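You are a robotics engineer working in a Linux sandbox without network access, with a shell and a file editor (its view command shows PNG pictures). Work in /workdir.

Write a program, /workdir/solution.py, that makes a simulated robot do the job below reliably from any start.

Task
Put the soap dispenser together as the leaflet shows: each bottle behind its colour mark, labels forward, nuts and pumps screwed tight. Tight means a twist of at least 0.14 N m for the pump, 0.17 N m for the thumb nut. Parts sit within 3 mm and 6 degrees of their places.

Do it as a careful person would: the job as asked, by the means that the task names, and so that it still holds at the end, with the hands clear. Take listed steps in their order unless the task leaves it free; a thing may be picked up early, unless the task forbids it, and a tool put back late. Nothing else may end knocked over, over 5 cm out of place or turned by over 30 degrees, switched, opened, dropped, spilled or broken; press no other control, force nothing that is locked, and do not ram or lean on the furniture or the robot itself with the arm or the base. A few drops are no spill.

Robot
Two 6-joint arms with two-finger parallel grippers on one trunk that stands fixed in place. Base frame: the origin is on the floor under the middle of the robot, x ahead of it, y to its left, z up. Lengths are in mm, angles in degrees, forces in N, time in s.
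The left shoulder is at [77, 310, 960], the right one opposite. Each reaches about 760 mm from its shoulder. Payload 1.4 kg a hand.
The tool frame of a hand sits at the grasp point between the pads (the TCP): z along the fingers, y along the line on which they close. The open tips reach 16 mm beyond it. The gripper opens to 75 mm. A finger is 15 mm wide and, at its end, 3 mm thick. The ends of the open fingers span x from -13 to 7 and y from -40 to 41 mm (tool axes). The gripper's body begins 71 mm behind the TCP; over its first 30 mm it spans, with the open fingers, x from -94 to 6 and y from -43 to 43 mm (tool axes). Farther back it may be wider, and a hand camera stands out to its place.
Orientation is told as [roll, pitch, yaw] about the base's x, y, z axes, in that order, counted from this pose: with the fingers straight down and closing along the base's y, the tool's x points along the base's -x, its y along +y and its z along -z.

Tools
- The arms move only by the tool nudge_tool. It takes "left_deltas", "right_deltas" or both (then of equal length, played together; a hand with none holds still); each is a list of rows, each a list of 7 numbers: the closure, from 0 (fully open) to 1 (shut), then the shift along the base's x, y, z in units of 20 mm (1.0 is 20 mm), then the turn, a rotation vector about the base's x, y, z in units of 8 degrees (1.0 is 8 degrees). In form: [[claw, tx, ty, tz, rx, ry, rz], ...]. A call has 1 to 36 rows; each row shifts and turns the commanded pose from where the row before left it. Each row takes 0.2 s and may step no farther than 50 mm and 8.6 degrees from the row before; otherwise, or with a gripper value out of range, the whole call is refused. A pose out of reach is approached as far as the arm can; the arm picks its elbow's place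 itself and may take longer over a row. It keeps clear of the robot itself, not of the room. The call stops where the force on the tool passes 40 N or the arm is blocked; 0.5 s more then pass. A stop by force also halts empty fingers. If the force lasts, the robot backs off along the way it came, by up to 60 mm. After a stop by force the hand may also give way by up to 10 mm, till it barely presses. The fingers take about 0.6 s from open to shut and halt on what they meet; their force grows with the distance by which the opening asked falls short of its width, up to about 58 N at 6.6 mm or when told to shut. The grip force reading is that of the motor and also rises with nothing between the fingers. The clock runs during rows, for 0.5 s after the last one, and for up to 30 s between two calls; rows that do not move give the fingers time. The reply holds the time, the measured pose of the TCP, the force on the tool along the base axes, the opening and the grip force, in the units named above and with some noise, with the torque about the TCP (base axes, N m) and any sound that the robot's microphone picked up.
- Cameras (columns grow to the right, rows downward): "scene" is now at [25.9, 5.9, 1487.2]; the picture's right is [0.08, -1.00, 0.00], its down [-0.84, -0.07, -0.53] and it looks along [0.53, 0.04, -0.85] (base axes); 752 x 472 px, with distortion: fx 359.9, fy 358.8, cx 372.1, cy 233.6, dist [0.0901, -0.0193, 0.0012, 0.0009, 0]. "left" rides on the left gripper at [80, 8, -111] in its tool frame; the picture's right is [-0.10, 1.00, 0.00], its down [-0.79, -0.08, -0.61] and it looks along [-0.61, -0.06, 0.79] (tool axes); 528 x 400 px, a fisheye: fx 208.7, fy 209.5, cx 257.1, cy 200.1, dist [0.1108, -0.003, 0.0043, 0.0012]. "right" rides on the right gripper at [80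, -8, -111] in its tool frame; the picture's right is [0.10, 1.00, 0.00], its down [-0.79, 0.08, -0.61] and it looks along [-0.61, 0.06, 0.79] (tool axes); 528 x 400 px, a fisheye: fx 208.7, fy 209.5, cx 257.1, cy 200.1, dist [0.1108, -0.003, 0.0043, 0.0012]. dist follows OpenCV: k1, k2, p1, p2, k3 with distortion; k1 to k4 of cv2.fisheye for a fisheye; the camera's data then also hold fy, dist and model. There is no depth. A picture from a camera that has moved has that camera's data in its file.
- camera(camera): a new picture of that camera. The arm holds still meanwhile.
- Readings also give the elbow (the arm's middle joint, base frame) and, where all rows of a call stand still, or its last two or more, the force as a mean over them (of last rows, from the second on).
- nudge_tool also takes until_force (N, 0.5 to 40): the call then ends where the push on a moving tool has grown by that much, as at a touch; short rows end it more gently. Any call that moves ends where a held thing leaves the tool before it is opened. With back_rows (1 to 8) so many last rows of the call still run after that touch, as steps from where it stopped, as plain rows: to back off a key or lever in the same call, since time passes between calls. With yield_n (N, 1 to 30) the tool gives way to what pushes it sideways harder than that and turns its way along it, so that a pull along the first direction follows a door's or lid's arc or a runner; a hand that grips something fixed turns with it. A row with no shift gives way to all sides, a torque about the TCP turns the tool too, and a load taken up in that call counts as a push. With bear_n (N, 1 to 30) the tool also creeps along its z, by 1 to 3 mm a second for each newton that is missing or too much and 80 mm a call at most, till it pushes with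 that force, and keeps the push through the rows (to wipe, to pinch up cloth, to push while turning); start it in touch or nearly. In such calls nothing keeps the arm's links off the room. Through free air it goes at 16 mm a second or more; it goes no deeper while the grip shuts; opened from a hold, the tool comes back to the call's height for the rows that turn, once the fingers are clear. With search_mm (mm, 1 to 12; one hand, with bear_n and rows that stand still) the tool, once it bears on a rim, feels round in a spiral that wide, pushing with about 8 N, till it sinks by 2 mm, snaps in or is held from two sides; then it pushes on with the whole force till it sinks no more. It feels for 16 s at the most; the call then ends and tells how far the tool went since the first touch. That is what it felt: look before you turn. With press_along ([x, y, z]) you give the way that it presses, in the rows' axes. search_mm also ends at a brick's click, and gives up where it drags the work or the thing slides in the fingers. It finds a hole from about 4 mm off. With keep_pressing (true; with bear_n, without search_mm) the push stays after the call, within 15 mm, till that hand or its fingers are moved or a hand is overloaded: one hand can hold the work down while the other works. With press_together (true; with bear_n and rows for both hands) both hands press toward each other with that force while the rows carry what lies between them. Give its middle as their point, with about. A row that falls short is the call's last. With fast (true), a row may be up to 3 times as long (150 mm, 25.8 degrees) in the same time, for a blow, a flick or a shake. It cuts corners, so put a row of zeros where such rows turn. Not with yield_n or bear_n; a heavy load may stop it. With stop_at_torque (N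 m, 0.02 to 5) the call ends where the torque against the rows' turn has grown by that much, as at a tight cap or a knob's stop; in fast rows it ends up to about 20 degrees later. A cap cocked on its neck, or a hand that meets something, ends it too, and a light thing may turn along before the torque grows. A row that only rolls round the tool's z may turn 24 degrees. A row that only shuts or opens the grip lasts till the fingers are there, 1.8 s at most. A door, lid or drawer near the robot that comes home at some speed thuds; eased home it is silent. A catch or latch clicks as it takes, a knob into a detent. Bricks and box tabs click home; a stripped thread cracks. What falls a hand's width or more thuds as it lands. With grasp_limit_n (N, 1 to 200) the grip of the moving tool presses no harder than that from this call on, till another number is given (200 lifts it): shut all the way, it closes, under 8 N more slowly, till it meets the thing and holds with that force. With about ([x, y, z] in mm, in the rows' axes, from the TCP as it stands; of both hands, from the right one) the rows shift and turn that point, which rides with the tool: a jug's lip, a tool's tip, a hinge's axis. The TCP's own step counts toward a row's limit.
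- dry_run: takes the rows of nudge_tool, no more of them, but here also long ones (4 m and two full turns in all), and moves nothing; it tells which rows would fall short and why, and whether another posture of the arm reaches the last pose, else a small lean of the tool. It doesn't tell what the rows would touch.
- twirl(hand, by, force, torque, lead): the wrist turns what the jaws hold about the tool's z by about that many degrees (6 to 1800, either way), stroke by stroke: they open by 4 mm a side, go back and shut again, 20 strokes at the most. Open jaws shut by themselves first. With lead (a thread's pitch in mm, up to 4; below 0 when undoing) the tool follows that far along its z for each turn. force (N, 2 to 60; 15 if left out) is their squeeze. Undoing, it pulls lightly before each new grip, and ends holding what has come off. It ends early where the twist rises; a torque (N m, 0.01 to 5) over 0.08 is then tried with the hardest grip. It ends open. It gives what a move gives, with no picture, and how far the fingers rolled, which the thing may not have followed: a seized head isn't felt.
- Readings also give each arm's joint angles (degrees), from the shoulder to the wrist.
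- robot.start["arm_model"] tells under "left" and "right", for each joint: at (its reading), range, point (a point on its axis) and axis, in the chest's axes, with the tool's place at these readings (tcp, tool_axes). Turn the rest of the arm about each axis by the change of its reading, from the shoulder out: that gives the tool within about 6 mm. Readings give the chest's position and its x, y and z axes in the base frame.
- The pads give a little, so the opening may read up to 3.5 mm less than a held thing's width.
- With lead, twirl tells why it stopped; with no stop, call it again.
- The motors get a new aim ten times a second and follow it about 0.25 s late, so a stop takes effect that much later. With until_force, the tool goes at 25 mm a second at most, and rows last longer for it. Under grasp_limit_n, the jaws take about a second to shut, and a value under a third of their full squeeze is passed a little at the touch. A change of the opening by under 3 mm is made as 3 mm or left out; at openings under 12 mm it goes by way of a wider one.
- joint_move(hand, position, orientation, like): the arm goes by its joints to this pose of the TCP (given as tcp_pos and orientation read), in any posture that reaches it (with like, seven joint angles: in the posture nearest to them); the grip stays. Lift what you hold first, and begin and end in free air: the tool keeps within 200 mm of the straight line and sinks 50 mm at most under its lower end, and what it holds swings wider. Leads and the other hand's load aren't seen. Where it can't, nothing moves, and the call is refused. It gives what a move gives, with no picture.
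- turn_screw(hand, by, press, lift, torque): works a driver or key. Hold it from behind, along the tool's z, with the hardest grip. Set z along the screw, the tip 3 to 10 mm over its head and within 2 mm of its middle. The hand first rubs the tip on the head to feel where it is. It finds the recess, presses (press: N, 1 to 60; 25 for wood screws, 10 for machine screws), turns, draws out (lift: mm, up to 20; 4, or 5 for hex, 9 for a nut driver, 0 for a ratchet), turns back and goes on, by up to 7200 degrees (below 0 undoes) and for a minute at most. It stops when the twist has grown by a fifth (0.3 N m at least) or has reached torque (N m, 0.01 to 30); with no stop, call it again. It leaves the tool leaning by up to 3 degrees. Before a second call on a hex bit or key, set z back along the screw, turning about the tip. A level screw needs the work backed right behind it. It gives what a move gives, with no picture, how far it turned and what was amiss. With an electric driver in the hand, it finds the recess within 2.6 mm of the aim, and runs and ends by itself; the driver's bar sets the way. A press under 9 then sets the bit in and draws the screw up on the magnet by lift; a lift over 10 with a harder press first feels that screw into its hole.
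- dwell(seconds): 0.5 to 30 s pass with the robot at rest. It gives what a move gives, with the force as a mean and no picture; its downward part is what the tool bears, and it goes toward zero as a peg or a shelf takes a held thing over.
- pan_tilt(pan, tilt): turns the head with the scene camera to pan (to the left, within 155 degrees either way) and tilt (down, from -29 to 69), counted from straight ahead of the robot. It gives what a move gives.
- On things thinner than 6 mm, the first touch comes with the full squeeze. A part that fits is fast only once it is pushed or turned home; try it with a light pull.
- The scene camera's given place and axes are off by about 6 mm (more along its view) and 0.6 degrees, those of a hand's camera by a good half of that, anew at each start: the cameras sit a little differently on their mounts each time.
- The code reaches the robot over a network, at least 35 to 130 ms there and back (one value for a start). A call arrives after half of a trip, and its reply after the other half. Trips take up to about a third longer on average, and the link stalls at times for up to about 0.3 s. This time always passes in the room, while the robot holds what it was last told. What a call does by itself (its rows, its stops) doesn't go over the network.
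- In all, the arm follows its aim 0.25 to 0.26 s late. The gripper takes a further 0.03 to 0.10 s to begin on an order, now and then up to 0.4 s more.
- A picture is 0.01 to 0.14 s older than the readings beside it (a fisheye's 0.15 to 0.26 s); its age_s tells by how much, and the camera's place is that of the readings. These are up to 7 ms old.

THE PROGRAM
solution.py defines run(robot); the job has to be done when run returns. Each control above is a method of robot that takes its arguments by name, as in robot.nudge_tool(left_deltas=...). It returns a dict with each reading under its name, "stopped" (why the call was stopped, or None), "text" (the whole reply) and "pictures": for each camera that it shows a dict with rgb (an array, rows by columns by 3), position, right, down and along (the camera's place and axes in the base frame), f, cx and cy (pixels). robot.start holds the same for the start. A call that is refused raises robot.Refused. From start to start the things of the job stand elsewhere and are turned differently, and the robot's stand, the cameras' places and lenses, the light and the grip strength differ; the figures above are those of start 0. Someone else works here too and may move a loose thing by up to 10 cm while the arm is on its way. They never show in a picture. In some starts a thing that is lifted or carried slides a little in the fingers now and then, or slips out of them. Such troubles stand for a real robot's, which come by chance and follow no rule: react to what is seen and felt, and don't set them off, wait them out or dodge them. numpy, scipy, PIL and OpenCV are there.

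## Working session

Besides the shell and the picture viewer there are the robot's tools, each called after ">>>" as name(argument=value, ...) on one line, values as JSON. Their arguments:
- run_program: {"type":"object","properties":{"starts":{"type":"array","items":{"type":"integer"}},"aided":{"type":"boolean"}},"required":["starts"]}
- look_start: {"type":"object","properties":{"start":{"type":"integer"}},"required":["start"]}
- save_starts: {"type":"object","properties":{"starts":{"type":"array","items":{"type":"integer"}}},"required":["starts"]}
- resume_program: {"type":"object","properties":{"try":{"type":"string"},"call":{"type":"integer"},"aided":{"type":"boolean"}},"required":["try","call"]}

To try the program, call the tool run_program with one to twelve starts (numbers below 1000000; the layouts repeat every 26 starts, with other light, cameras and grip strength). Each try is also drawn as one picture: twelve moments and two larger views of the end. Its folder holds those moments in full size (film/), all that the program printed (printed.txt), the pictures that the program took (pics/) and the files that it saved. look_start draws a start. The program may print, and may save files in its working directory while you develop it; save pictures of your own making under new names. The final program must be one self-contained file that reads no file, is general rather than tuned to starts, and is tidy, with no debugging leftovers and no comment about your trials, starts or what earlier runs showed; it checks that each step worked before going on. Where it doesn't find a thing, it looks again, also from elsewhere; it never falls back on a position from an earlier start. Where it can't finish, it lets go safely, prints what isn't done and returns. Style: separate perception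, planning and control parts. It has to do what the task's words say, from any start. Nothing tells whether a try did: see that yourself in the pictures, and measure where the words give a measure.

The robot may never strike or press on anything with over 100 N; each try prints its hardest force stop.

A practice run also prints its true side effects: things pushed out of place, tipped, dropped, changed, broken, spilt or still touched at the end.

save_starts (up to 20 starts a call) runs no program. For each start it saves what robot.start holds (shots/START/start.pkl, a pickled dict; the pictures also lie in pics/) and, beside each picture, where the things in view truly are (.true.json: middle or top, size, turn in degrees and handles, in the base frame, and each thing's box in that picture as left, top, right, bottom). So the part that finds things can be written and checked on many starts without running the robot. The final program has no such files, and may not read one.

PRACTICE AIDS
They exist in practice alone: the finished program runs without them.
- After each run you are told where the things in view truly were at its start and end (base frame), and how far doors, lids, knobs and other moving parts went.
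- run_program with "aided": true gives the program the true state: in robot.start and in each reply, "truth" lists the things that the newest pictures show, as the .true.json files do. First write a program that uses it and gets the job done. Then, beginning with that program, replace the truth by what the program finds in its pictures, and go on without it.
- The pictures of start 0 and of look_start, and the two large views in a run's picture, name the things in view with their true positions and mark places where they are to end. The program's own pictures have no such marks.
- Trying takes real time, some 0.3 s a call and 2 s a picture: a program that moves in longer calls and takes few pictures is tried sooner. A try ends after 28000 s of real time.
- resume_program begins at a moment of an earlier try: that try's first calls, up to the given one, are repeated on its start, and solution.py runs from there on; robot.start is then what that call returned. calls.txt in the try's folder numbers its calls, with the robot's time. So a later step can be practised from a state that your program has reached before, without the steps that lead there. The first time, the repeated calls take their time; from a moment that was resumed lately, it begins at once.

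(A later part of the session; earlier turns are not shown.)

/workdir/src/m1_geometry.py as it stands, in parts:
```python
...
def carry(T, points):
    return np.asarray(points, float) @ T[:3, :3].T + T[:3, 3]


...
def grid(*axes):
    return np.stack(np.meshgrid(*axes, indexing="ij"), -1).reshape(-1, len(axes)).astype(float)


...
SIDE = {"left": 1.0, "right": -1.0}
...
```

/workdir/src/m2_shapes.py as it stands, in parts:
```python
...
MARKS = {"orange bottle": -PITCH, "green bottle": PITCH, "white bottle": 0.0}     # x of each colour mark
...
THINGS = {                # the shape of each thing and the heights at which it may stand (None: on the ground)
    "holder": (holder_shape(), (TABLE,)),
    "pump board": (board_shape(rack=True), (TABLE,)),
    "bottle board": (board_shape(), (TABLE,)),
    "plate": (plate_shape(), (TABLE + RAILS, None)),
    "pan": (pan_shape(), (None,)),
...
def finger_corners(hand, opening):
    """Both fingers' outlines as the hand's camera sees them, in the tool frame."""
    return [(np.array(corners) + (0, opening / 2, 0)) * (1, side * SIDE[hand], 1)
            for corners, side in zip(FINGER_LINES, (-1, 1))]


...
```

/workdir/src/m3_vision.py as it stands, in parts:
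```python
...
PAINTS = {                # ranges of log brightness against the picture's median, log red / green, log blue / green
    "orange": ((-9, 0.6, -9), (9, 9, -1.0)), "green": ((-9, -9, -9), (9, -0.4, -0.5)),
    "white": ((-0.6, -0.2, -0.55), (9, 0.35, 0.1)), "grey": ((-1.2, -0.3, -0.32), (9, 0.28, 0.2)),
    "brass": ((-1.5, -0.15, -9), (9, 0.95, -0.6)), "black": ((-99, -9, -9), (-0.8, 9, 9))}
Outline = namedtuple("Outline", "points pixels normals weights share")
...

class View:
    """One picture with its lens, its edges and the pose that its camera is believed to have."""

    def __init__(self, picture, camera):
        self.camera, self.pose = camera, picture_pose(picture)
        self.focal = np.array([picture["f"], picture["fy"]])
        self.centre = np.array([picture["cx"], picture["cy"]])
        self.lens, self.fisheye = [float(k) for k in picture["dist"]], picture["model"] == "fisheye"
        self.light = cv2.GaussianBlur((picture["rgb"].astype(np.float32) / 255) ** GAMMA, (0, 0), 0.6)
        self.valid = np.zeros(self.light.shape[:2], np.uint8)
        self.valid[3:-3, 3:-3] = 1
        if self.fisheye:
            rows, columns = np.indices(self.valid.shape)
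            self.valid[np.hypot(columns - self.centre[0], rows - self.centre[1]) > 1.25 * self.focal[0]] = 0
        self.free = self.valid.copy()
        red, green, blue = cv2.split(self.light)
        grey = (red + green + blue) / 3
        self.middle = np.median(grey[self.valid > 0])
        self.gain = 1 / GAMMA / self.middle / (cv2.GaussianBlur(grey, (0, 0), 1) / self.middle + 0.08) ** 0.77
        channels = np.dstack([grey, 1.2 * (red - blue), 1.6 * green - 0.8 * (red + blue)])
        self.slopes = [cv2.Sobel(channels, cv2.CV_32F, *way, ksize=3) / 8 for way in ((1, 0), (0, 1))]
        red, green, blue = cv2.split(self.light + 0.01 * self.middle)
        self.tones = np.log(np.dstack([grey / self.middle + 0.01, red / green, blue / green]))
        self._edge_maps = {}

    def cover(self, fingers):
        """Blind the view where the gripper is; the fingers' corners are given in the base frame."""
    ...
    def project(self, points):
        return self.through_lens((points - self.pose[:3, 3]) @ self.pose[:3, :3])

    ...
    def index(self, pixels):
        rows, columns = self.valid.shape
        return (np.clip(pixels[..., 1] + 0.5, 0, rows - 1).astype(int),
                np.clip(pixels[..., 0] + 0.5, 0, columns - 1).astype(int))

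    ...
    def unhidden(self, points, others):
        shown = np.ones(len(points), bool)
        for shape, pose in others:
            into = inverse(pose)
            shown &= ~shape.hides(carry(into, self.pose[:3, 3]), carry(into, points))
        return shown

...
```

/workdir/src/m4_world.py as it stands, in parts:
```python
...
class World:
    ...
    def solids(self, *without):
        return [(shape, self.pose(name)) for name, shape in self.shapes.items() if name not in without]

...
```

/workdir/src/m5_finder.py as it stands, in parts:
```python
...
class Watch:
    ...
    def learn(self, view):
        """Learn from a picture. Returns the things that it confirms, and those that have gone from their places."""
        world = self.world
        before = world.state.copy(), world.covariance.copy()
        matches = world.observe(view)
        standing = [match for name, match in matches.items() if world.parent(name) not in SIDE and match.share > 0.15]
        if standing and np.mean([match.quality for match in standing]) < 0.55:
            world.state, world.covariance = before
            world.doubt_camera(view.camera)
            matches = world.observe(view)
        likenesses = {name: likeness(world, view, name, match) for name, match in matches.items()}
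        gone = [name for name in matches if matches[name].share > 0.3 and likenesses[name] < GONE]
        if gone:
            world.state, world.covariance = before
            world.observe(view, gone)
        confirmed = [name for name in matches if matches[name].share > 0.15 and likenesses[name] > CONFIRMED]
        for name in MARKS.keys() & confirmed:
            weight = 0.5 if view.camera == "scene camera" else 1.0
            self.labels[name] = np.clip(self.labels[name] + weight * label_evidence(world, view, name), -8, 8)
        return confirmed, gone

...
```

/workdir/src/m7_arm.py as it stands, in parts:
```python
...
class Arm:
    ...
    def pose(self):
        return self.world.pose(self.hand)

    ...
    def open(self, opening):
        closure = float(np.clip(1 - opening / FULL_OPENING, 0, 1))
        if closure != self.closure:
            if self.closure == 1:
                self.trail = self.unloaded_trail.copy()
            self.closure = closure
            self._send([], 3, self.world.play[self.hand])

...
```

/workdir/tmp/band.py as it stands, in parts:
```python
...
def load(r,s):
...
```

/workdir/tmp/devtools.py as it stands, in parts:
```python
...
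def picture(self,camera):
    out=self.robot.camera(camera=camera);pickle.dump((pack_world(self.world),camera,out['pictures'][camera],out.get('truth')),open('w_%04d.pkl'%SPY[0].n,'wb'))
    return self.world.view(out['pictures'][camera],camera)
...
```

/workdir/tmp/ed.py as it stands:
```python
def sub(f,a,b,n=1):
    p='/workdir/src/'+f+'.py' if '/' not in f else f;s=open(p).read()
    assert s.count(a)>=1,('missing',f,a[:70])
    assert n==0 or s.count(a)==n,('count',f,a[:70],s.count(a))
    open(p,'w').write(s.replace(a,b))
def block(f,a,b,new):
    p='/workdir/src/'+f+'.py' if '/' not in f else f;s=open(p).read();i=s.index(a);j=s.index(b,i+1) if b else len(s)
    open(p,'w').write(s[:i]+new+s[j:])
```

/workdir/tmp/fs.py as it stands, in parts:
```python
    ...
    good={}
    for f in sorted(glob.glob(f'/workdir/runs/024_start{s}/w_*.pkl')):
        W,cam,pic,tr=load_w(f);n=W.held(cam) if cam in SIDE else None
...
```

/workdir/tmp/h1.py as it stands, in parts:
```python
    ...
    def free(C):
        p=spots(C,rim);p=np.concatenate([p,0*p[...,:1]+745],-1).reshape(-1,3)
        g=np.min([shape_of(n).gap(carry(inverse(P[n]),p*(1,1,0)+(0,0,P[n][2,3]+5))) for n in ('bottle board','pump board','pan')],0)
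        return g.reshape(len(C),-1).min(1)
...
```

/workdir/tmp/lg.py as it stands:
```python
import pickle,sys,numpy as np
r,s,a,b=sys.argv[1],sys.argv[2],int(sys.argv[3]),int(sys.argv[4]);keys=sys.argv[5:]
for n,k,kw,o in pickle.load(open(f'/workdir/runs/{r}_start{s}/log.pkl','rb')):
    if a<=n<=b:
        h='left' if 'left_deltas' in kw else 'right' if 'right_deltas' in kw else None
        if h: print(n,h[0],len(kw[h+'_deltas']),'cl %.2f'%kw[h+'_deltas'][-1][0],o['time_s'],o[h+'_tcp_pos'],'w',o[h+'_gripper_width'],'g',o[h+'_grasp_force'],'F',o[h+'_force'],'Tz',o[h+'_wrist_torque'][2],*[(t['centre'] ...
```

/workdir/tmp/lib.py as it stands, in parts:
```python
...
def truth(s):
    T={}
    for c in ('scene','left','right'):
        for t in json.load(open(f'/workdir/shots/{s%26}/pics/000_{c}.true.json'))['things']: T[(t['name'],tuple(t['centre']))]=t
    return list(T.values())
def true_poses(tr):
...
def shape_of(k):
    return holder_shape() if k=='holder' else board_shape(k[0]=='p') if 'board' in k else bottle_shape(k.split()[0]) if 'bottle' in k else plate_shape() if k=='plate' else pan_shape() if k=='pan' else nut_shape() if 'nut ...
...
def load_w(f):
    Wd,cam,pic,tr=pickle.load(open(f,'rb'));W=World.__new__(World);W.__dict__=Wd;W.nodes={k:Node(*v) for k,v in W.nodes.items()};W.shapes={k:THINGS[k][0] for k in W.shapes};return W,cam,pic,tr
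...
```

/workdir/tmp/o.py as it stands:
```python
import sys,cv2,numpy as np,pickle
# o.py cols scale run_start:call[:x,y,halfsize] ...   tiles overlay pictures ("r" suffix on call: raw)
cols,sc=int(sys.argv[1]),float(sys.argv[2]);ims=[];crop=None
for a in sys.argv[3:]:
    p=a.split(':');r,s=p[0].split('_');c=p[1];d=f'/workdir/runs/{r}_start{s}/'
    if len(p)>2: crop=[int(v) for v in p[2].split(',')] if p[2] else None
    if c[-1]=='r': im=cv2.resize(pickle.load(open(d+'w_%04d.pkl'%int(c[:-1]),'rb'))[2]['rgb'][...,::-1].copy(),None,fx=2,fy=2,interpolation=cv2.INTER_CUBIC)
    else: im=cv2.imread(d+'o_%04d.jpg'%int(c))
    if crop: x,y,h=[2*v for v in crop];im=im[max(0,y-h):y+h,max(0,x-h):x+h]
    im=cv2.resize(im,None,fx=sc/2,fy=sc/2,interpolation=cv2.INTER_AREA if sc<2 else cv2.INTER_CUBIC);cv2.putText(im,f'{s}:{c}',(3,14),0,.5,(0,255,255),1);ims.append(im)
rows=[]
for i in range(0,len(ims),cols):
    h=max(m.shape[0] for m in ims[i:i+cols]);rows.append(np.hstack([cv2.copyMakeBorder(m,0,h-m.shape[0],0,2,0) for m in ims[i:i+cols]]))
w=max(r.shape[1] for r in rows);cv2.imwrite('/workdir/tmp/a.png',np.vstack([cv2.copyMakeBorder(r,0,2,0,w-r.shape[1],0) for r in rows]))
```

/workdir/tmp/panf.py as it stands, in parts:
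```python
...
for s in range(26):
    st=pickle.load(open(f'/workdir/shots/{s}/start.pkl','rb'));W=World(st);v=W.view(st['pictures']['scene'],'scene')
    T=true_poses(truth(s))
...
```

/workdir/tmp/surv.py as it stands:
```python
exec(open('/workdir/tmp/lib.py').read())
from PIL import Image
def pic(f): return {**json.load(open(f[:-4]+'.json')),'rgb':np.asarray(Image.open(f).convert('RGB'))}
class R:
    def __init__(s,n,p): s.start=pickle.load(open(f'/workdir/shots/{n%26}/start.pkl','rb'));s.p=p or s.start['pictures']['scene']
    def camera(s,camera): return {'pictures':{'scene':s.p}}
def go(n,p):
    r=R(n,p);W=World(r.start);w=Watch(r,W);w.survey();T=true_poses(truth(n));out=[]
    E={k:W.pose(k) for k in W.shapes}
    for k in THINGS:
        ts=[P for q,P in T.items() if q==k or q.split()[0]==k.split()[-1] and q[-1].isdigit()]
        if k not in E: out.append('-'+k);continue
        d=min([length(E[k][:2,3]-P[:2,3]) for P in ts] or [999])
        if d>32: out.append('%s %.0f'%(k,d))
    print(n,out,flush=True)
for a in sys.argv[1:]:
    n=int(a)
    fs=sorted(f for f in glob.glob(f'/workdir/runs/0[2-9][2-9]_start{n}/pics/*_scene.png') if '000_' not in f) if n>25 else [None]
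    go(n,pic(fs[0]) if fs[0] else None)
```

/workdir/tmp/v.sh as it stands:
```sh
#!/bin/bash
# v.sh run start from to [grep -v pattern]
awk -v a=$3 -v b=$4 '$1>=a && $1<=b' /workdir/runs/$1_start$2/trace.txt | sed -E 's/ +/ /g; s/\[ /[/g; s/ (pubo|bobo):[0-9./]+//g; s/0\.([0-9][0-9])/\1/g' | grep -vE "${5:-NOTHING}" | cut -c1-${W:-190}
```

View /workdir/runs/027_start50/film.png

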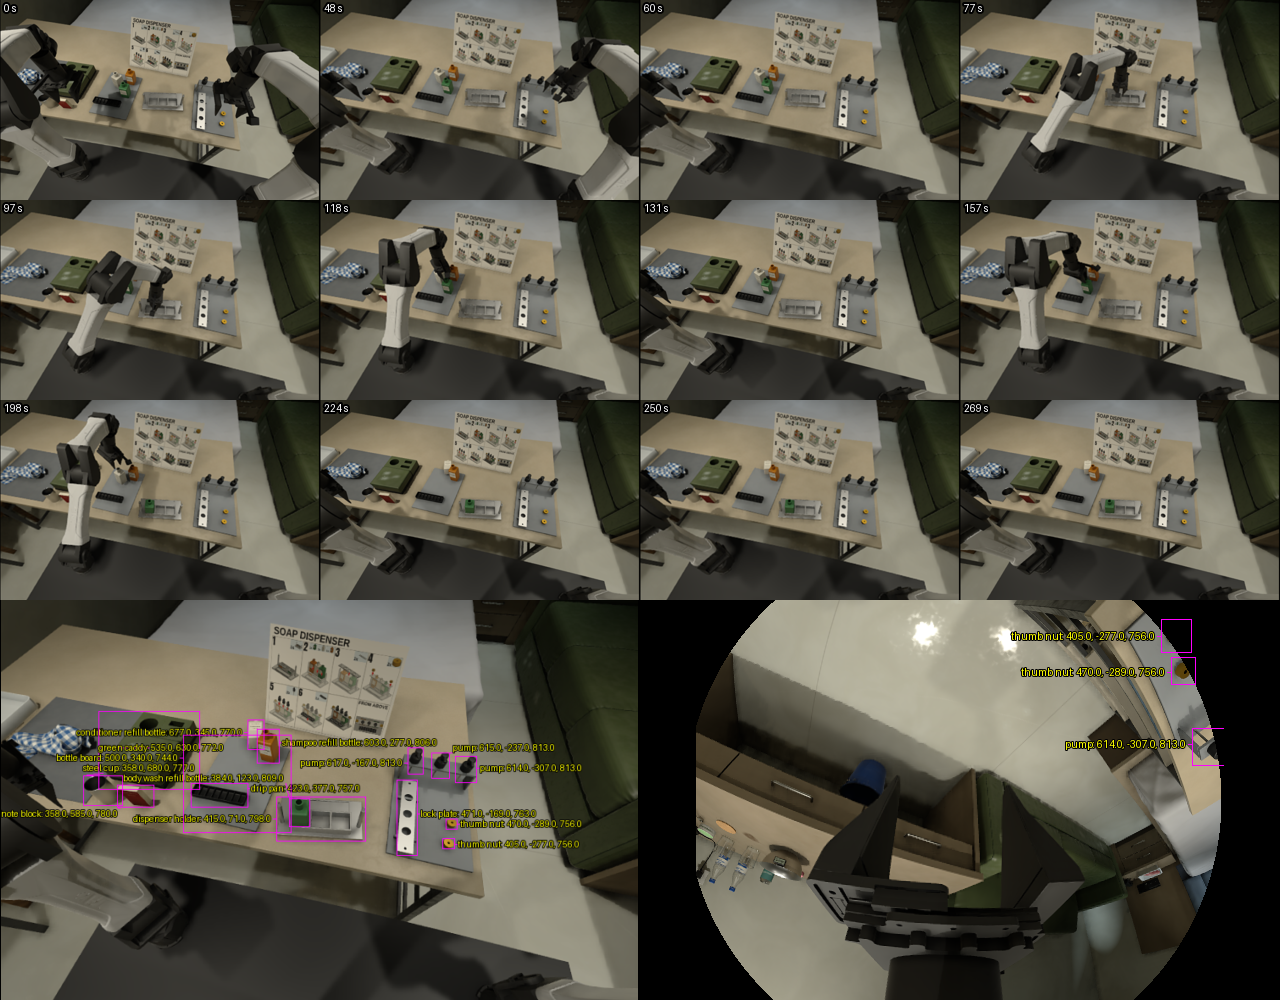

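```bash
cd /workdir; grep -n "==" runs/027_start43/trace.txt | tail -3 | cut -c1-100; W=150 tmp/v.sh 027 43 112 170 "settle| see |travel|line_up|grip plate" | cut -c1-140| head -40; echo; W=150 tmp/v.sh 027 49 0 12 | head -24
```

```text
176: 115   273 == done put the orange bottle in T(-56.1 21.8 69 y-1 t0) err(-0.1 0.2 -0.0 y1 l0) | h
177: 115   273 == put the lock plate on
242: 167   394 == FAILED put the lock plate on T(174.0 -49.3 16 y80 t22) err(20.3 -10.6 13.5 y-17 l2
 115 273 orange bottle on holder T(-56.1 21.8 69 y-1 t0) err(-0.0 0.6 0.2 y1 l0) [-8. 0. -8. -8.]
 115 273 == done put the orange bottle in T(-56.1 21.8 69 y-1 t0) err(-0.1 0.2 -0.0 y1 l0) | holder T(368.0 85.0 798 y-64 t0) err(-5.1 1.6 0
 115 273 == put the lock plate on
 115 273 plan plate left tilt 35.0 cost 0.0
 115 273 take plate
 118 283 plate on None T(223.2 -51.0 23 y64 t0) err(-0.6 -0.4 0.0 y-0 l0) 
 120 286 plate on None T(223.2 -51.0 23 y64 t0) err(-0.4 -0.4 0.0 y-0 l0) 
 121 288 slide miss [-1.2 -1. 1.4] [-0. 0. -0.1] F [0.3 1. 2.2]
 121 288 shut_on left plate 40
 122 290 opening 41.4
 122 290 lift left plate
 124 293 let_go left plate holder
 128 298 JOINTMOVE
 128 298 TROUBLE in lift the plate sticks
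 128 298 clear
 132 310 plate on holder T(212.1 -53.4 23 y64 t0) err(-1.1 -0.9 2.3 y-0 l2) 
 132 310 plate on holder T(212.1 -53.4 23 y64 t0) err(-1.2 -0.9 2.0 y-0 l2) 
 132 310 plan plate left tilt 35.0 cost 0.0
 132 310 take plate
 135 322 plate on holder T(212.1 -53.4 23 y64 t0) err(-0.6 -0.1 -0.3 y-0 l0) 
 139 330 plate on holder T(212.1 -53.4 23 y64 t0) err(-0.5 -0.1 -0.3 y-0 l0) 
 140 333 slide miss [-0.9 -1.3 1.1] [-0.1 0.1 -0.1] F [0.1 -0.4 0.7]
 140 333 shut_on left plate 40
 141 334 opening 41.4
 141 334 lift left plate
 143 337 let_go left plate holder
 146 342 TROUBLE in lift the plate sticks
 146 342 clear
 148 345 JOINTMOVE
 151 355 plate on holder T(201.8 -56.2 23 y64 t0) err(-0.7 -0.8 1.3 y-0 l2) 
 151 355 plate on holder T(201.8 -56.2 23 y64 t0) err(-0.7 -0.8 1.1 y-0 l2) 
 151 355 plan plate left tilt 30.0 cost 0.0
 151 355 take plate
 154 366 plate on holder T(201.8 -56.2 23 y64 t0) err(-0.3 -0.2 -0.4 y-0 l0) 
 156 369 plate on holder T(201.8 -56.2 23 y64 t0) err(-0.2 -0.2 -0.4 y-0 l0) 
 157 371 slide miss [0.7 -2.4 4.4] [-0.3 -0.5 -0.4] F [0.8 0.2 2.5]
 157 371 shut_on left plate 40
 158 373 opening 41.4
 158 373 lift left plate
 160 376 let_go left plate holder

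 0 0 == find the parts
 4 9 see s 
 4 9 search holder False 
 4 9 search pump board True 
 4 9 search bottle board True T(387.0 465.0 744 y-92 t0) err(-5.7 0.3 0.0 y-0 l0)
 4 9 search plate True T(352.0 -46.0 763 y4 t0) err(-1.6 4.8 0.0 y1 l0)
 4 9 search pan True T(292.0 527.0 757 y117 t0) err(-3.8 -0.4 0.5 y0 l0)
 4 9 search first pump True T(507.0 -170.0 813 y-86 t0) err(-2.4 6.1 0.3 y2 l0)
 4 9 search second pump True T(497.0 -30.0 813 y-86 t0) err(-3.1 4.8 0.3 y0 l0)
 4 9 search third pump True T(502.0 -100.0 813 y-86 t0) err(-2.6 5.6 0.3 y1 l0)
 4 9 search orange bottle True T(481.0 392.0 806 y-71 t0) err(-5.7 1.7 0.0 y3 l0)
 4 9 search green bottle True T(384.0 410.0 806 y-92 t0) err(-4.1 1.7 0.0 y-3 l0)
 4 9 search white bottle True T(437.0 493.0 806 y166 t0) err(-4.6 1.4 0.0 y-1 l0)
 4 9 search first nut True T(428.0 -141.0 756 y177 t0) err(-1.6 5.3 0.5 y0 l0)
 4 9 search second nut True T(315.0 -163.0 756 y-154 t0) err(-1.7 5.2 0.5 y0 l0)
 4 9 see s plate:87/1.00/86 pan:87/1.00/87 fipu:70/96/65 sepu:70/96/64 thpu:68/96/64 orbo:74/1.00/69 grbo:75/1.00/70 whbo:73/90/69 finu:81/1.00/78 sen
 6 31 see s plate:87/1.00/86 pan:87/1.00/86 fipu:69/96/62 sepu:67/96/63 thpu:67/96/63 orbo:72/1.00/67 grbo:77/1.00/73 whbo:77/90/73 finu:79/1.00/77 se
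 6 31 search holder False 
 6 31 see s plate:87/1.00/86 pan:87/1.00/86 fipu:69/96/62 sepu:67/96/63 thpu:67/96/63 orbo:72/1.00/67 grbo:77/1.00/73 whbo:77/90/73 finu:79/1.00/77 se
 8 38 see s plate:87/1.00/87 pan:87/1.00/87 fipu:71/96/64 sepu:67/97/62 thpu:71/96/63 orbo:75/1.00/72 grbo:71/1.00/64 whbo:69/90/64 finu:80/1.00/74 se
 8 38 search holder False 
 8 38 see s plate:87/1.00/86 pan:87/1.00/87 fipu:71/95/64 sepu:67/97/62 thpu:71/96/63 orbo:75/1.00/72 grbo:71/1.00/64 whbo:70/90/65 finu:80/1.00/74 se
 8 38 travel right
 10 52 see r plate:80/1.00/79 pan:83/1.00/69 sepu:68/96/66 thpu:71/97/68 grbo:62/64/57 finu:75/1.00/72 senu:86/1.00/86
```

```bash
cd /workdir; python3 tmp/lg.py 027 43 121 126 plate | cut -c1-200; python3 tmp/o.py 2 1.1 027_49:4 027_49:8 027_43:120 027_43:154; grep -A3 "lift " runs/027_start4[45]/trace.txt | grep -c . 
```

```text
121 l 7 cl 0.27 288.4 [414.3, -142.6, 777.8] w 55.2 g 0.1 F [0.3, 1.0, 2.2] Tz -0.02 ([420.0, -138.0, 763.0], 0.0, 0)
122 l 3 cl 1.00 289.9 [414.5, -142.6, 777.8] w 41.4 g 35.7 F [1.1, -1.5, 3.5] Tz -0.05 ([420.0, -139.0, 763.0], 0.0, 0)
123 l 4 cl 1.00 291.2 [415.3, -142.4, 778.5] w 41.4 g 35.7 F [-0.8, 0.0, 0.5] Tz 0.0 ([420.0, -139.0, 763.0], 0.0, 0)
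124 l 5 cl 1.00 292.8 [409.5, -135.1, 786.0] w 41.4 g 36.1 F [-0.8, 0.4, -4.3] Tz 0.01 ([415.0, -130.0, 769.0], 0.0, 3)
125 l 4 cl 1.00 294.1 [408.5, -132.8, 783.0] w 41.4 g 35.8 F [1.7, -2.8, -3.6] Tz 0.01 ([413.0, -129.0, 767.0], 0.0, 3)
126 l 3 cl 0.27 295.5 [408.2, -133.0, 782.9] w 55.4 g 0.1 F [-0.2, 0.7, 0.0] Tz -0.02 ([413.0, -129.0, 763.0], 0.0, 0)
99
```

View /workdir/tmp/a.png

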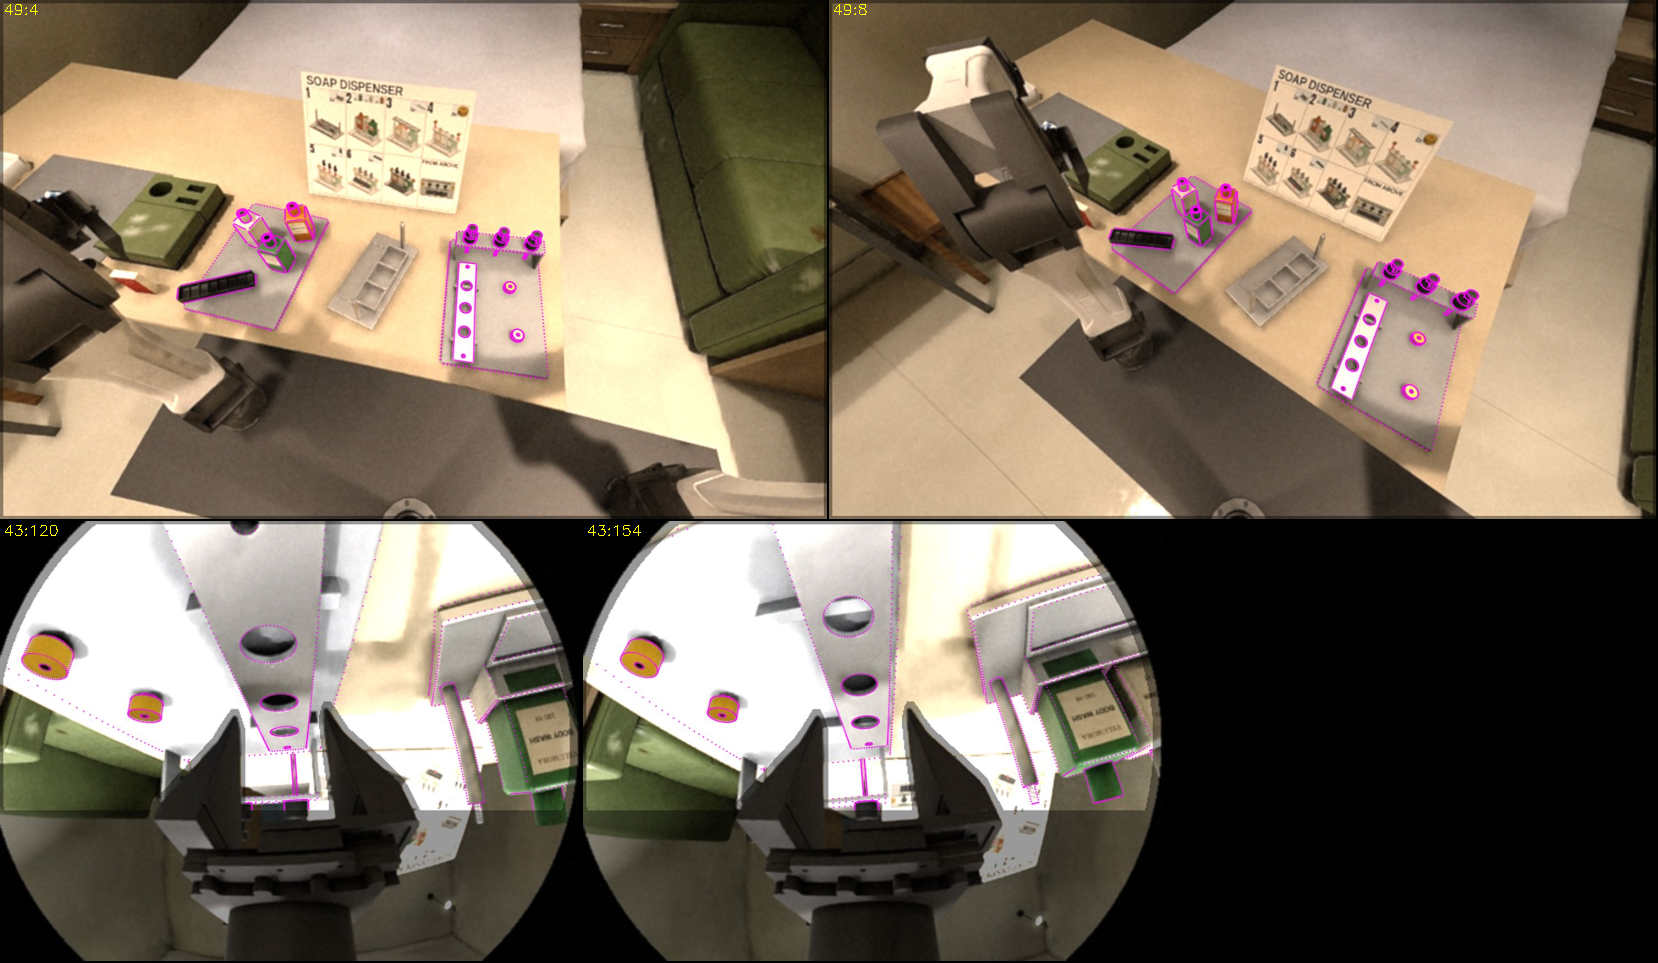

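>>> save_starts(starts=[100,101,102,103,104,105,106,107,108,109,110,111,112,113,114,115,116,117,118,119])

```text
shots/100: start.pkl, pics/000_scene.true.json, pics/000_right.true.json, pics/000_left.true.json
shots/101: start.pkl, pics/000_scene.true.json, pics/000_right.true.json, pics/000_left.true.json
shots/102: start.pkl, pics/000_scene.true.json, pics/000_right.true.json, pics/000_left.true.json
shots/103: start.pkl, pics/000_scene.true.json, pics/000_right.true.json, pics/000_left.true.json
shots/104: start.pkl, pics/000_scene.true.json, pics/000_right.true.json, pics/000_left.true.json
shots/105: start.pkl, pics/000_scene.true.json, pics/000_right.true.json, pics/000_left.true.json
shots/106: start.pkl, pics/000_scene.true.json, pics/000_right.true.json, pics/000_left.true.json
shots/107: start.pkl, pics/000_scene.true.json, pics/000_right.true.json, pics/000_left.true.json
shots/108: start.pkl, pics/000_scene.true.json, pics/000_right.true.json, pics/000_left.true.json
shots/109: start.pkl, pics/000_scene.true.json, pics/000_right.true.json, pics/000_left.true.json
shots/110: start.pkl, pics/000_scene.true.json, pics/000_right.true.json, pics/000_left.true.json
shots/111: start.pkl, pics/000_scene.true.json, pics/000_right.true.json, pics/000_left.true.json
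shots/112: start.pkl, pics/000_scene.true.json, pics/000_right.true.json, pics/000_left.true.json
shots/113: start.pkl, pics/000_scene.true.json, pics/000_right.true.json, pics/000_left.true.json
shots/114: start.pkl, pics/000_scene.true.json, pics/000_right.true.json, pics/000_left.true.json
shots/115: start.pkl, pics/000_scene.true.json, pics/000_right.true.json, pics/000_left.true.json
shots/116: start.pkl, pics/000_scene.true.json, pics/000_right.true.json, pics/000_left.true.json
shots/117: start.pkl, pics/000_scene.true.json, pics/000_right.true.json, pics/000_left.true.json
shots/118: start.pkl, pics/000_scene.true.json, pics/000_right.true.json, pics/000_left.true.json
shots/119: start.pkl, pics/000_scene.true.json, pics/000_right.true.json, pics/000_left.true.json
```

>>> save_starts(starts=[120,121,122,123,124,125,126,127,128,129,130,131,132,133,134,135,136,137,138,139])

```text
shots/120: start.pkl, pics/000_scene.true.json, pics/000_right.true.json, pics/000_left.true.json
shots/121: start.pkl, pics/000_scene.true.json, pics/000_right.true.json, pics/000_left.true.json
shots/122: start.pkl, pics/000_scene.true.json, pics/000_right.true.json, pics/000_left.true.json
shots/123: start.pkl, pics/000_scene.true.json, pics/000_right.true.json, pics/000_left.true.json
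shots/124: start.pkl, pics/000_scene.true.json, pics/000_right.true.json, pics/000_left.true.json
shots/125: start.pkl, pics/000_scene.true.json, pics/000_right.true.json, pics/000_left.true.json
shots/126: start.pkl, pics/000_scene.true.json, pics/000_right.true.json, pics/000_left.true.json
shots/127: start.pkl, pics/000_scene.true.json, pics/000_right.true.json, pics/000_left.true.json
shots/128: start.pkl, pics/000_scene.true.json, pics/000_right.true.json, pics/000_left.true.json
shots/129: start.pkl, pics/000_scene.true.json, pics/000_right.true.json, pics/000_left.true.json
shots/130: start.pkl, pics/000_scene.true.json, pics/000_right.true.json, pics/000_left.true.json
shots/131: start.pkl, pics/000_scene.true.json, pics/000_right.true.json, pics/000_left.true.json
shots/132: start.pkl, pics/000_scene.true.json, pics/000_right.true.json, pics/000_left.true.json
shots/133: start.pkl, pics/000_scene.true.json, pics/000_right.true.json, pics/000_left.true.json
shots/134: start.pkl, pics/000_scene.true.json, pics/000_right.true.json, pics/000_left.true.json
shots/135: start.pkl, pics/000_scene.true.json, pics/000_right.true.json, pics/000_left.true.json
shots/136: start.pkl, pics/000_scene.true.json, pics/000_right.true.json, pics/000_left.true.json
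shots/137: start.pkl, pics/000_scene.true.json, pics/000_right.true.json, pics/000_left.true.json
shots/138: start.pkl, pics/000_scene.true.json, pics/000_right.true.json, pics/000_left.true.json
shots/139: start.pkl, pics/000_scene.true.json, pics/000_right.true.json, pics/000_left.true.json
```

>>> save_starts(starts=[140,141,142,143,144,145,146,147,148,149,150,151,152,153,154,155,49,157,158,159])

```text
shots/140: start.pkl, pics/000_scene.true.json, pics/000_right.true.json, pics/000_left.true.json
shots/141: start.pkl, pics/000_scene.true.json, pics/000_right.true.json, pics/000_left.true.json
shots/142: start.pkl, pics/000_scene.true.json, pics/000_right.true.json, pics/000_left.true.json
shots/143: start.pkl, pics/000_scene.true.json, pics/000_right.true.json, pics/000_left.true.json
shots/144: start.pkl, pics/000_scene.true.json, pics/000_right.true.json, pics/000_left.true.json
shots/145: start.pkl, pics/000_scene.true.json, pics/000_right.true.json, pics/000_left.true.json
shots/146: start.pkl, pics/000_scene.true.json, pics/000_right.true.json, pics/000_left.true.json
shots/147: start.pkl, pics/000_scene.true.json, pics/000_right.true.json, pics/000_left.true.json
shots/148: start.pkl, pics/000_scene.true.json, pics/000_right.true.json, pics/000_left.true.json
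shots/149: start.pkl, pics/000_scene.true.json, pics/000_right.true.json, pics/000_left.true.json
shots/150: start.pkl, pics/000_scene.true.json, pics/000_right.true.json, pics/000_left.true.json
shots/151: start.pkl, pics/000_scene.true.json, pics/000_right.true.json, pics/000_left.true.json
shots/152: start.pkl, pics/000_scene.true.json, pics/000_right.true.json, pics/000_left.true.json
shots/153: start.pkl, pics/000_scene.true.json, pics/000_right.true.json, pics/000_left.true.json
shots/154: start.pkl, pics/000_scene.true.json, pics/000_right.true.json, pics/000_left.true.json
shots/155: start.pkl, pics/000_scene.true.json, pics/000_right.true.json, pics/000_left.true.json
shots/49: start.pkl, pics/000_scene.true.json, pics/000_right.true.json, pics/000_left.true.json
shots/157: start.pkl, pics/000_scene.true.json, pics/000_right.true.json, pics/000_left.true.json
shots/158: start.pkl, pics/000_scene.true.json, pics/000_right.true.json, pics/000_left.true.json
shots/159: start.pkl, pics/000_scene.true.json, pics/000_right.true.json, pics/000_left.true.json
```

```bash
cd /workdir; cat > tmp/tones.py <<'E'
exec(open('/workdir/tmp/lib.py').read())
R={};refs=[]
S=sorted(int(s) for s in os.listdir('/workdir/shots'))
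for s in S:
    st=pickle.load(open(f'/workdir/shots/{s}/start.pkl','rb'));v=View(st['pictures']['scene'],'scene camera')
    tr=json.load(open(f'/workdir/shots/{s}/pics/000_scene.true.json'))['things'];T=true_poses(tr)
    whole=np.median(v.tones[v.valid>0],0)
    work=v.tones[v.index(v.project(grid(np.arange(300,661,8),np.arange(-200,500,8),[740])))];work=np.median(work[work[:,0]>-.3],0)
    lit=v.tones[(v.valid>0)&(v.tones[...,0]>0)];lo=np.percentile(lit[:,1]-lit[:,2],10)
    refs.append([*whole[1:],*work[1:],lo,v.middle])
    for k,P in T.items():
        sh=shape_of(k);t=v.tones[v.index(v.project(carry(P,sh.patches)))]
        R.setdefault(k if k[-1] not in '123' else k[:-2],[]).append([*np.median(t,0),len(refs)-1])
refs=np.array(refs);print('refs min',refs.min(0),'max',refs.max(0),'mean',refs.mean(0))
for k,r in R.items():
    r=np.array(r);i=r[:,3].astype(int)
    if k in('holder','plate','white bottle','orange bottle','green bottle','nut','bottle board','pump board'):
        good=r[:,0]>np.median(r[:,0])-.8;r,i=r[good],i[good]
    print(k.ljust(14),len(r),'L',np.percentile(r[:,0],[0,50,100]),'rg',np.percentile(r[:,1],[0,50,100]),'bg',np.percentile(r[:,2],[0,50,100]),'sd raw',r[:,1:3].std(0),'whole',(r[:,1:3]-refs[i,:2]).std(0),'work',(r[:,1:3]-refs[i,2:4]).std(0))
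r=np.array(R['holder']);print([(S[int(i)],round(b,2)) for l,a,b,i in r[np.argsort(r[:,2])[:8]]])
E
OMP_NUM_THREADS=1 python3 tmp/tones.py
```

```text
refs min [-0.11 -0.45 -0.01 -0.62 -0.28  0.05] max [ 0.32 -0.07  0.43 -0.15  0.48  0.25] mean [ 0.05 -0.25  0.14 -0.35  0.02  0.12]
holder         86 L [-0.17  0.4   1.6 ] rg [-0.1   0.03  0.31] bg [-0.34 -0.12  0.06] sd raw [0.07 0.08] whole [0.01 0.02] work [0.03 0.06]
orange bottle  72 L [-1.09 -0.17  1.11] rg [0.38 0.97 1.51] bg [-2.89 -1.98 -0.63] sd raw [0.21 0.54] whole [0.19 0.52] work [0.19 0.52]
white bottle   78 L [-0.19  0.59  1.8 ] rg [-0.02  0.1   0.43] bg [-0.6  -0.3  -0.08] sd raw [0.07 0.09] whole [0.03 0.05] work [0.04 0.08]
green bottle   76 L [-2.25 -1.22  0.18] rg [-1.39 -0.87 -0.04] bg [-1.49 -1.   -0.43] sd raw [0.23 0.2 ] whole [0.21 0.18] work [0.22 0.17]
plate          84 L [0.92 1.65 2.8 ] rg [-0.1   0.01  0.25] bg [-0.28 -0.08  0.08] sd raw [0.06 0.07] whole [0.03 0.03] work [0.04 0.07]
pan            86 L [-4.36 -2.76 -0.77] rg [-0.14  0.02  0.28] bg [-0.38 -0.11  0.09] sd raw [0.08 0.1 ] whole [0.03 0.06] work [0.04 0.08]
pump           258 L [-4.43 -2.77  0.47] rg [-0.21  0.02  0.33] bg [-0.42 -0.14  0.18] sd raw [0.1  0.11] whole [0.04 0.06] work [0.06 0.08]
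nut            154 L [0.05 0.91 1.97] rg [-0.09  0.34  0.71] bg [-2.49 -1.48  0.01] sd raw [0.17 0.55] whole [0.18 0.55] work [0.18 0.55]
bottle board   86 L [-0.73 -0.03  1.31] rg [-0.16 -0.02  0.24] bg [-0.28 -0.09  0.12] sd raw [0.07 0.08] whole [0.02 0.03] work [0.04 0.06]
pump board     84 L [-0.5   0.19  1.48] rg [-0.16 -0.02  0.24] bg [-0.25 -0.07  0.12] sd raw [0.07 0.07] whole [0.01 0.02] work [0.04 0.06]
[(49, np.float64(-0.34)), (153, np.float64(-0.27)), (122, np.float64(-0.26)), (128, np.float64(-0.26)), (114, np.float64(-0.25)), (13, np.float64(-0.25)), (25, np.float64(-0.24)), (116, np.float64(-0.23))]
```

```bash
cd /workdir; cat > tmp/tones2.py <<'E'
exec(open('/workdir/tmp/lib.py').read())
rng=np.random.default_rng(0)
def casts(v):
    t=v.tones[v.valid>0][::7];out=[np.median(t[:,1:],0)]
    for L,a,b in((-.5,5,25),(-1.5,5,25),(-.5,10,40),(0,5,25)):
        u=t[t[:,0]>L];w=u[:,1]-u[:,2];lo,hi=np.percentile(w,[a,b]);out.append(np.median(u[(w>=lo)&(w<=hi),1:],0))
    return out
R={}
def add(cam,k,t,c): R.setdefault((cam,k),[]).append([*t,*np.ravel(c)])
for s in os.listdir('/workdir/shots'):
    st=pickle.load(open(f'/workdir/shots/{s}/start.pkl','rb'));v=View(st['pictures']['scene'],'scene camera');c=casts(v)
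    T=true_poses(json.load(open(f'/workdir/shots/{s}/pics/000_scene.true.json'))['things'])
    add('start','holder',np.median(v.tones[v.index(v.project(carry(T['holder'],THINGS['holder'][0].patches)))],0),c)
for d in sorted(glob.glob('/workdir/runs/02[467]_*')):
    fs=sorted(glob.glob(d+'/w_*.pkl'))[1:]
    for f in fs[::max(1,len(fs)//22)]:
        W,cam,pic,tr=load_w(f);v=View(pic,cam+' camera')
        if v.camera not in W.nodes: continue
        v.pose=W.pose(v.camera)
        if cam in SIDE: v.cover([carry(W.pose(cam),c) for c in finger_corners(cam,W.openings[cam])])
        c=casts(v)
        for k,sh in W.shapes.items():
            P=carry(W.pose(k),sh.patches);at=v.index(v.project(P));ok=(v.free[at]>0)&v.unhidden(P,W.solids(k))&((P-v.pose[:3,3])@v.pose[:3,2]>0)
            if ok.mean()>.6: add(cam[0] if cam=='scene' else 'h',k if k in MARKS else k.split()[-1],np.median(v.tones[at][ok],0),c)
pickle.dump(R,open('/workdir/tmp/tones.pkl','wb'))
for k,r in sorted(R.items()):
    r=np.array(r)
    if k[1] in('holder','plate','white bottle','board'):
        print(str(k).ljust(22),len(r),'raw',np.percentile(r[:,1:3],[2,98],0).T.ravel(),*[np.percentile(r[:,1:3]-r[:,3+2*i:5+2*i],[2,98],0).T.ravel() for i in range(5)])
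E
OMP_NUM_THREADS=1 timeout 550 python3 tmp/tones2.py
```

```text
('h', 'board')         291 raw [-0.14  0.11 -0.19  0.1 ] [-0.14 -0.05  0.17  0.37] [-0.06  0.02 -0.05  0.14] [-0.06  0.02 -0.04  0.14] [-0.08  0.01 -0.03  0.19] [-0.06  0.02 -0.05  0.15]
('h', 'holder')        189 raw [-0.09  0.14 -0.25  0.07] [-0.12  0.    0.07  0.31] [-0.02  0.1  -0.15  0.11] [-0.02  0.1  -0.15  0.07] [-0.05  0.09 -0.12  0.15] [-0.03  0.1  -0.15  0.12]
('h', 'plate')         252 raw [-0.11  0.16 -0.28  0.08] [-0.11 -0.    0.09  0.31] [-0.02  0.07 -0.14  0.09] [-0.02  0.07 -0.12  0.08] [-0.05  0.06 -0.11  0.13] [-0.02  0.07 -0.14  0.1 ]
('h', 'white bottle')  150 raw [-0.04  0.23 -0.48 -0.1 ] [-0.05  0.11 -0.14  0.17] [ 0.03  0.21 -0.4  -0.04] [ 0.03  0.21 -0.38 -0.05] [ 0.02  0.16 -0.36 -0.  ] [ 0.03  0.21 -0.4  -0.03]
('s', 'board')         97 raw [-0.1   0.44 -0.63  0.07] [-0.09  0.14 -0.19  0.22] [-0.03  0.22 -0.42  0.  ] [-0.03  0.21 -0.4   0.01] [-0.06  0.19 -0.36  0.13] [-0.03  0.22 -0.44  0.01]
('s', 'holder')        33 raw [-0.05  0.15 -0.33  0.04] [-0.05  0.12 -0.16  0.2 ] [ 0.02  0.19 -0.38 -0.03] [ 0.01  0.19 -0.37 -0.02] [-0.01  0.17 -0.27  0.11] [ 0.02  0.18 -0.37 -0.03]
('s', 'plate')         46 raw [-0.07  0.46 -0.64  0.05] [-0.08  0.14 -0.2   0.24] [-0.    0.22 -0.42  0.04] [-0.01  0.22 -0.41  0.03] [-0.02  0.2  -0.35  0.13] [-0.01  0.21 -0.41  0.04]
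('s', 'white bottle')  34 raw [-0.03  0.36 -0.55  0.01] [-0.08  0.06 -0.1   0.27] [-0.    0.12 -0.32  0.03] [-0.01  0.11 -0.3   0.06] [-0.03  0.09 -0.23  0.09] [-0.    0.12 -0.31  0.02]
('start', 'holder')    86 raw [-0.08  0.18 -0.26  0.04] [-0.05  0.01  0.08  0.17] [-0.    0.07 -0.12  0.04] [-0.    0.06 -0.09  0.01] [-0.01  0.04 -0.06  0.1 ] [-0.    0.08 -0.13  0.08]
```

```bash
cd /workdir; python3 - <<'E'
exec(open('/workdir/tmp/ed.py').read())
sub('src/m3_vision.py','''    "orange": ((-9, 0.6, -9), (9, 9, -1.0)), "green": ((-9, -9, -9), (9, -0.4, -0.5)),
    "white": ((-0.6, -0.2, -0.55), (9, 0.35, 0.1)), "grey": ((-1.2, -0.3, -0.32), (9, 0.28, 0.2)),
    "brass": ((-1.5, -0.15, -9), (9, 0.95, -0.6)), "black": ((-99, -9, -9), (-0.8, 9, 9))}''','''    "orange": ((-9, 0.55, -9), (9, 9, -0.9)), "green": ((-9, -9, -9), (9, -0.4, -0.4)),
    "white": ((-0.6, -0.15, -0.5), (9, 0.32, 0.12)), "grey": ((-1.2, -0.25, -0.26), (9, 0.25, 0.28)),
    "brass": ((-1.5, -0.15, -9), (9, 0.95, -0.52)), "black": ((-99, -9, -9), (-0.8, 9, 9))}''')
sub('src/m3_vision.py','''        self._edge_maps = {}
''','''        self.tones[..., 1:] -= colour_cast(self.tones[self.valid > 0])
        self._edge_maps = {}
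''')
sub('src/m3_vision.py','''class View:
''','''def colour_cast(tones):
    """The tint of light and camera, taken from the least warm surfaces in a picture."""
    tints = tones[tones[:, 0] > -1.5][::7, 1:]
    order = np.argsort(tints[:, 0] - tints[:, 1])
    return np.median(tints[order[len(order) // 20:len(order) // 4]], 0)


class View:
''')
E
sed -i 's/0\[2-9\]\[2-9\]_start/0[2-9][0-9]_start/' tmp/surv.py
(OMP_NUM_THREADS=1 timeout 570 python3 tmp/surv.py $(seq 26 38) > tmp/s1.txt &  OMP_NUM_THREADS=1 timeout 570 python3 tmp/surv.py $(seq 39 51) > tmp/s2.txt; wait); cat tmp/s1.txt tmp/s2.txt | tr '\n' ' '; for s in 42 45; do W=175 tmp/v.sh 027 $s 0 9999 | grep "point\|TROUBLE\|== done screw\|tighten" | cut -c1-110; done
```

```text
26 [] 27 [] 28 [] 29 [] 30 [] 31 [] 32 [] 33 [] 34 [] 35 [] 36 [] 37 [] 38 [] 39 [] 40 [] 41 [] 42 [] 43 [] 44 [] 45 [] 46 [] 47 ['-bottle board'] 48 [] 49 [] 50 [] 51 ['-second nut']  139 343 TROUBLE in see the first nut is not where it was
 169 410 tighten first nut left 0
 285 672 == done screw the first nut on T(-108.1 22.3 114 y-61 t0) err(0.4 -0.1 0.5 y0 l0) | holder T(327.0 98
 311 723 tighten second nut left 0
 405 956 == done screw the second nut on T(107.5 22.1 114 y30 t0) err(0.7 -0.2 0.5 y0 l0) | holder T(327.0 98.
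 436 1022 point first pump left 10
 453 1061 tighten first pump left 10
 517 1187 == done screw the first pump on T(54.4 16.5 102 y-13 t0) err(-1.9 1.4 0.4 y-28 l0) | holder T(327.0 
 548 1255 point second pump left 10
 567 1299 tighten second pump left 10
 583 1340 TROUBLE in shut_on the fingers did not close on the second pump
 589 1354 tighten second pump left 10
 643 1456 == done screw the second pump on T(-4.8 18.7 102 y-55 t0) err(0.4 0.3 0.2 y-2 l0) | holder T(327.0 9
 674 1524 point third pump left 10
 691 1565 tighten third pump left 10
 707 1606 TROUBLE in shut_on the fingers did not close on the third pump
 713 1620 tighten third pump left 10
 767 1722 == done screw the third pump on T(-60.2 18.5 102 y-45 t0) err(0.5 -0.3 0.3 y1 l0) | holder T(327.0 9
 156 354 tighten first nut left 0
 252 589 == done screw the first nut on T(-107.8 22.4 114 y-57 t0) err(0.1 -0.1 0.5 y-0 l0) | holder T(351.0 1
 281 647 tighten second nut left 0
 381 899 == done screw the second nut on T(108.9 22.3 114 y-7 t0) err(-1.1 -0.0 0.5 y0 l0) | holder T(351.0 10
 441 1037 point first pump left 10
 458 1075 tighten first pump left 10
 529 1220 == done screw the first pump on T(54.1 16.7 102 y-14 t0) err(-1.3 1.0 0.4 y-20 l0) | holder T(352.0 
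 569 1314 point second pump left 10
 586 1355 tighten second pump left 10
 660 1506 == done screw the second pump on T(-3.8 17.6 102 y-35 t0) err(0.6 0.3 0.5 y-1 l0) | holder T(352.0 1
 704 1610 point third pump left 10
 721 1651 tighten third pump left 10
 784 1778 == done screw the third pump on T(-59.5 17.9 102 y-42 t0) err(0.1 -0.0 0.3 y1 l0) | holder T(352.0 1
```

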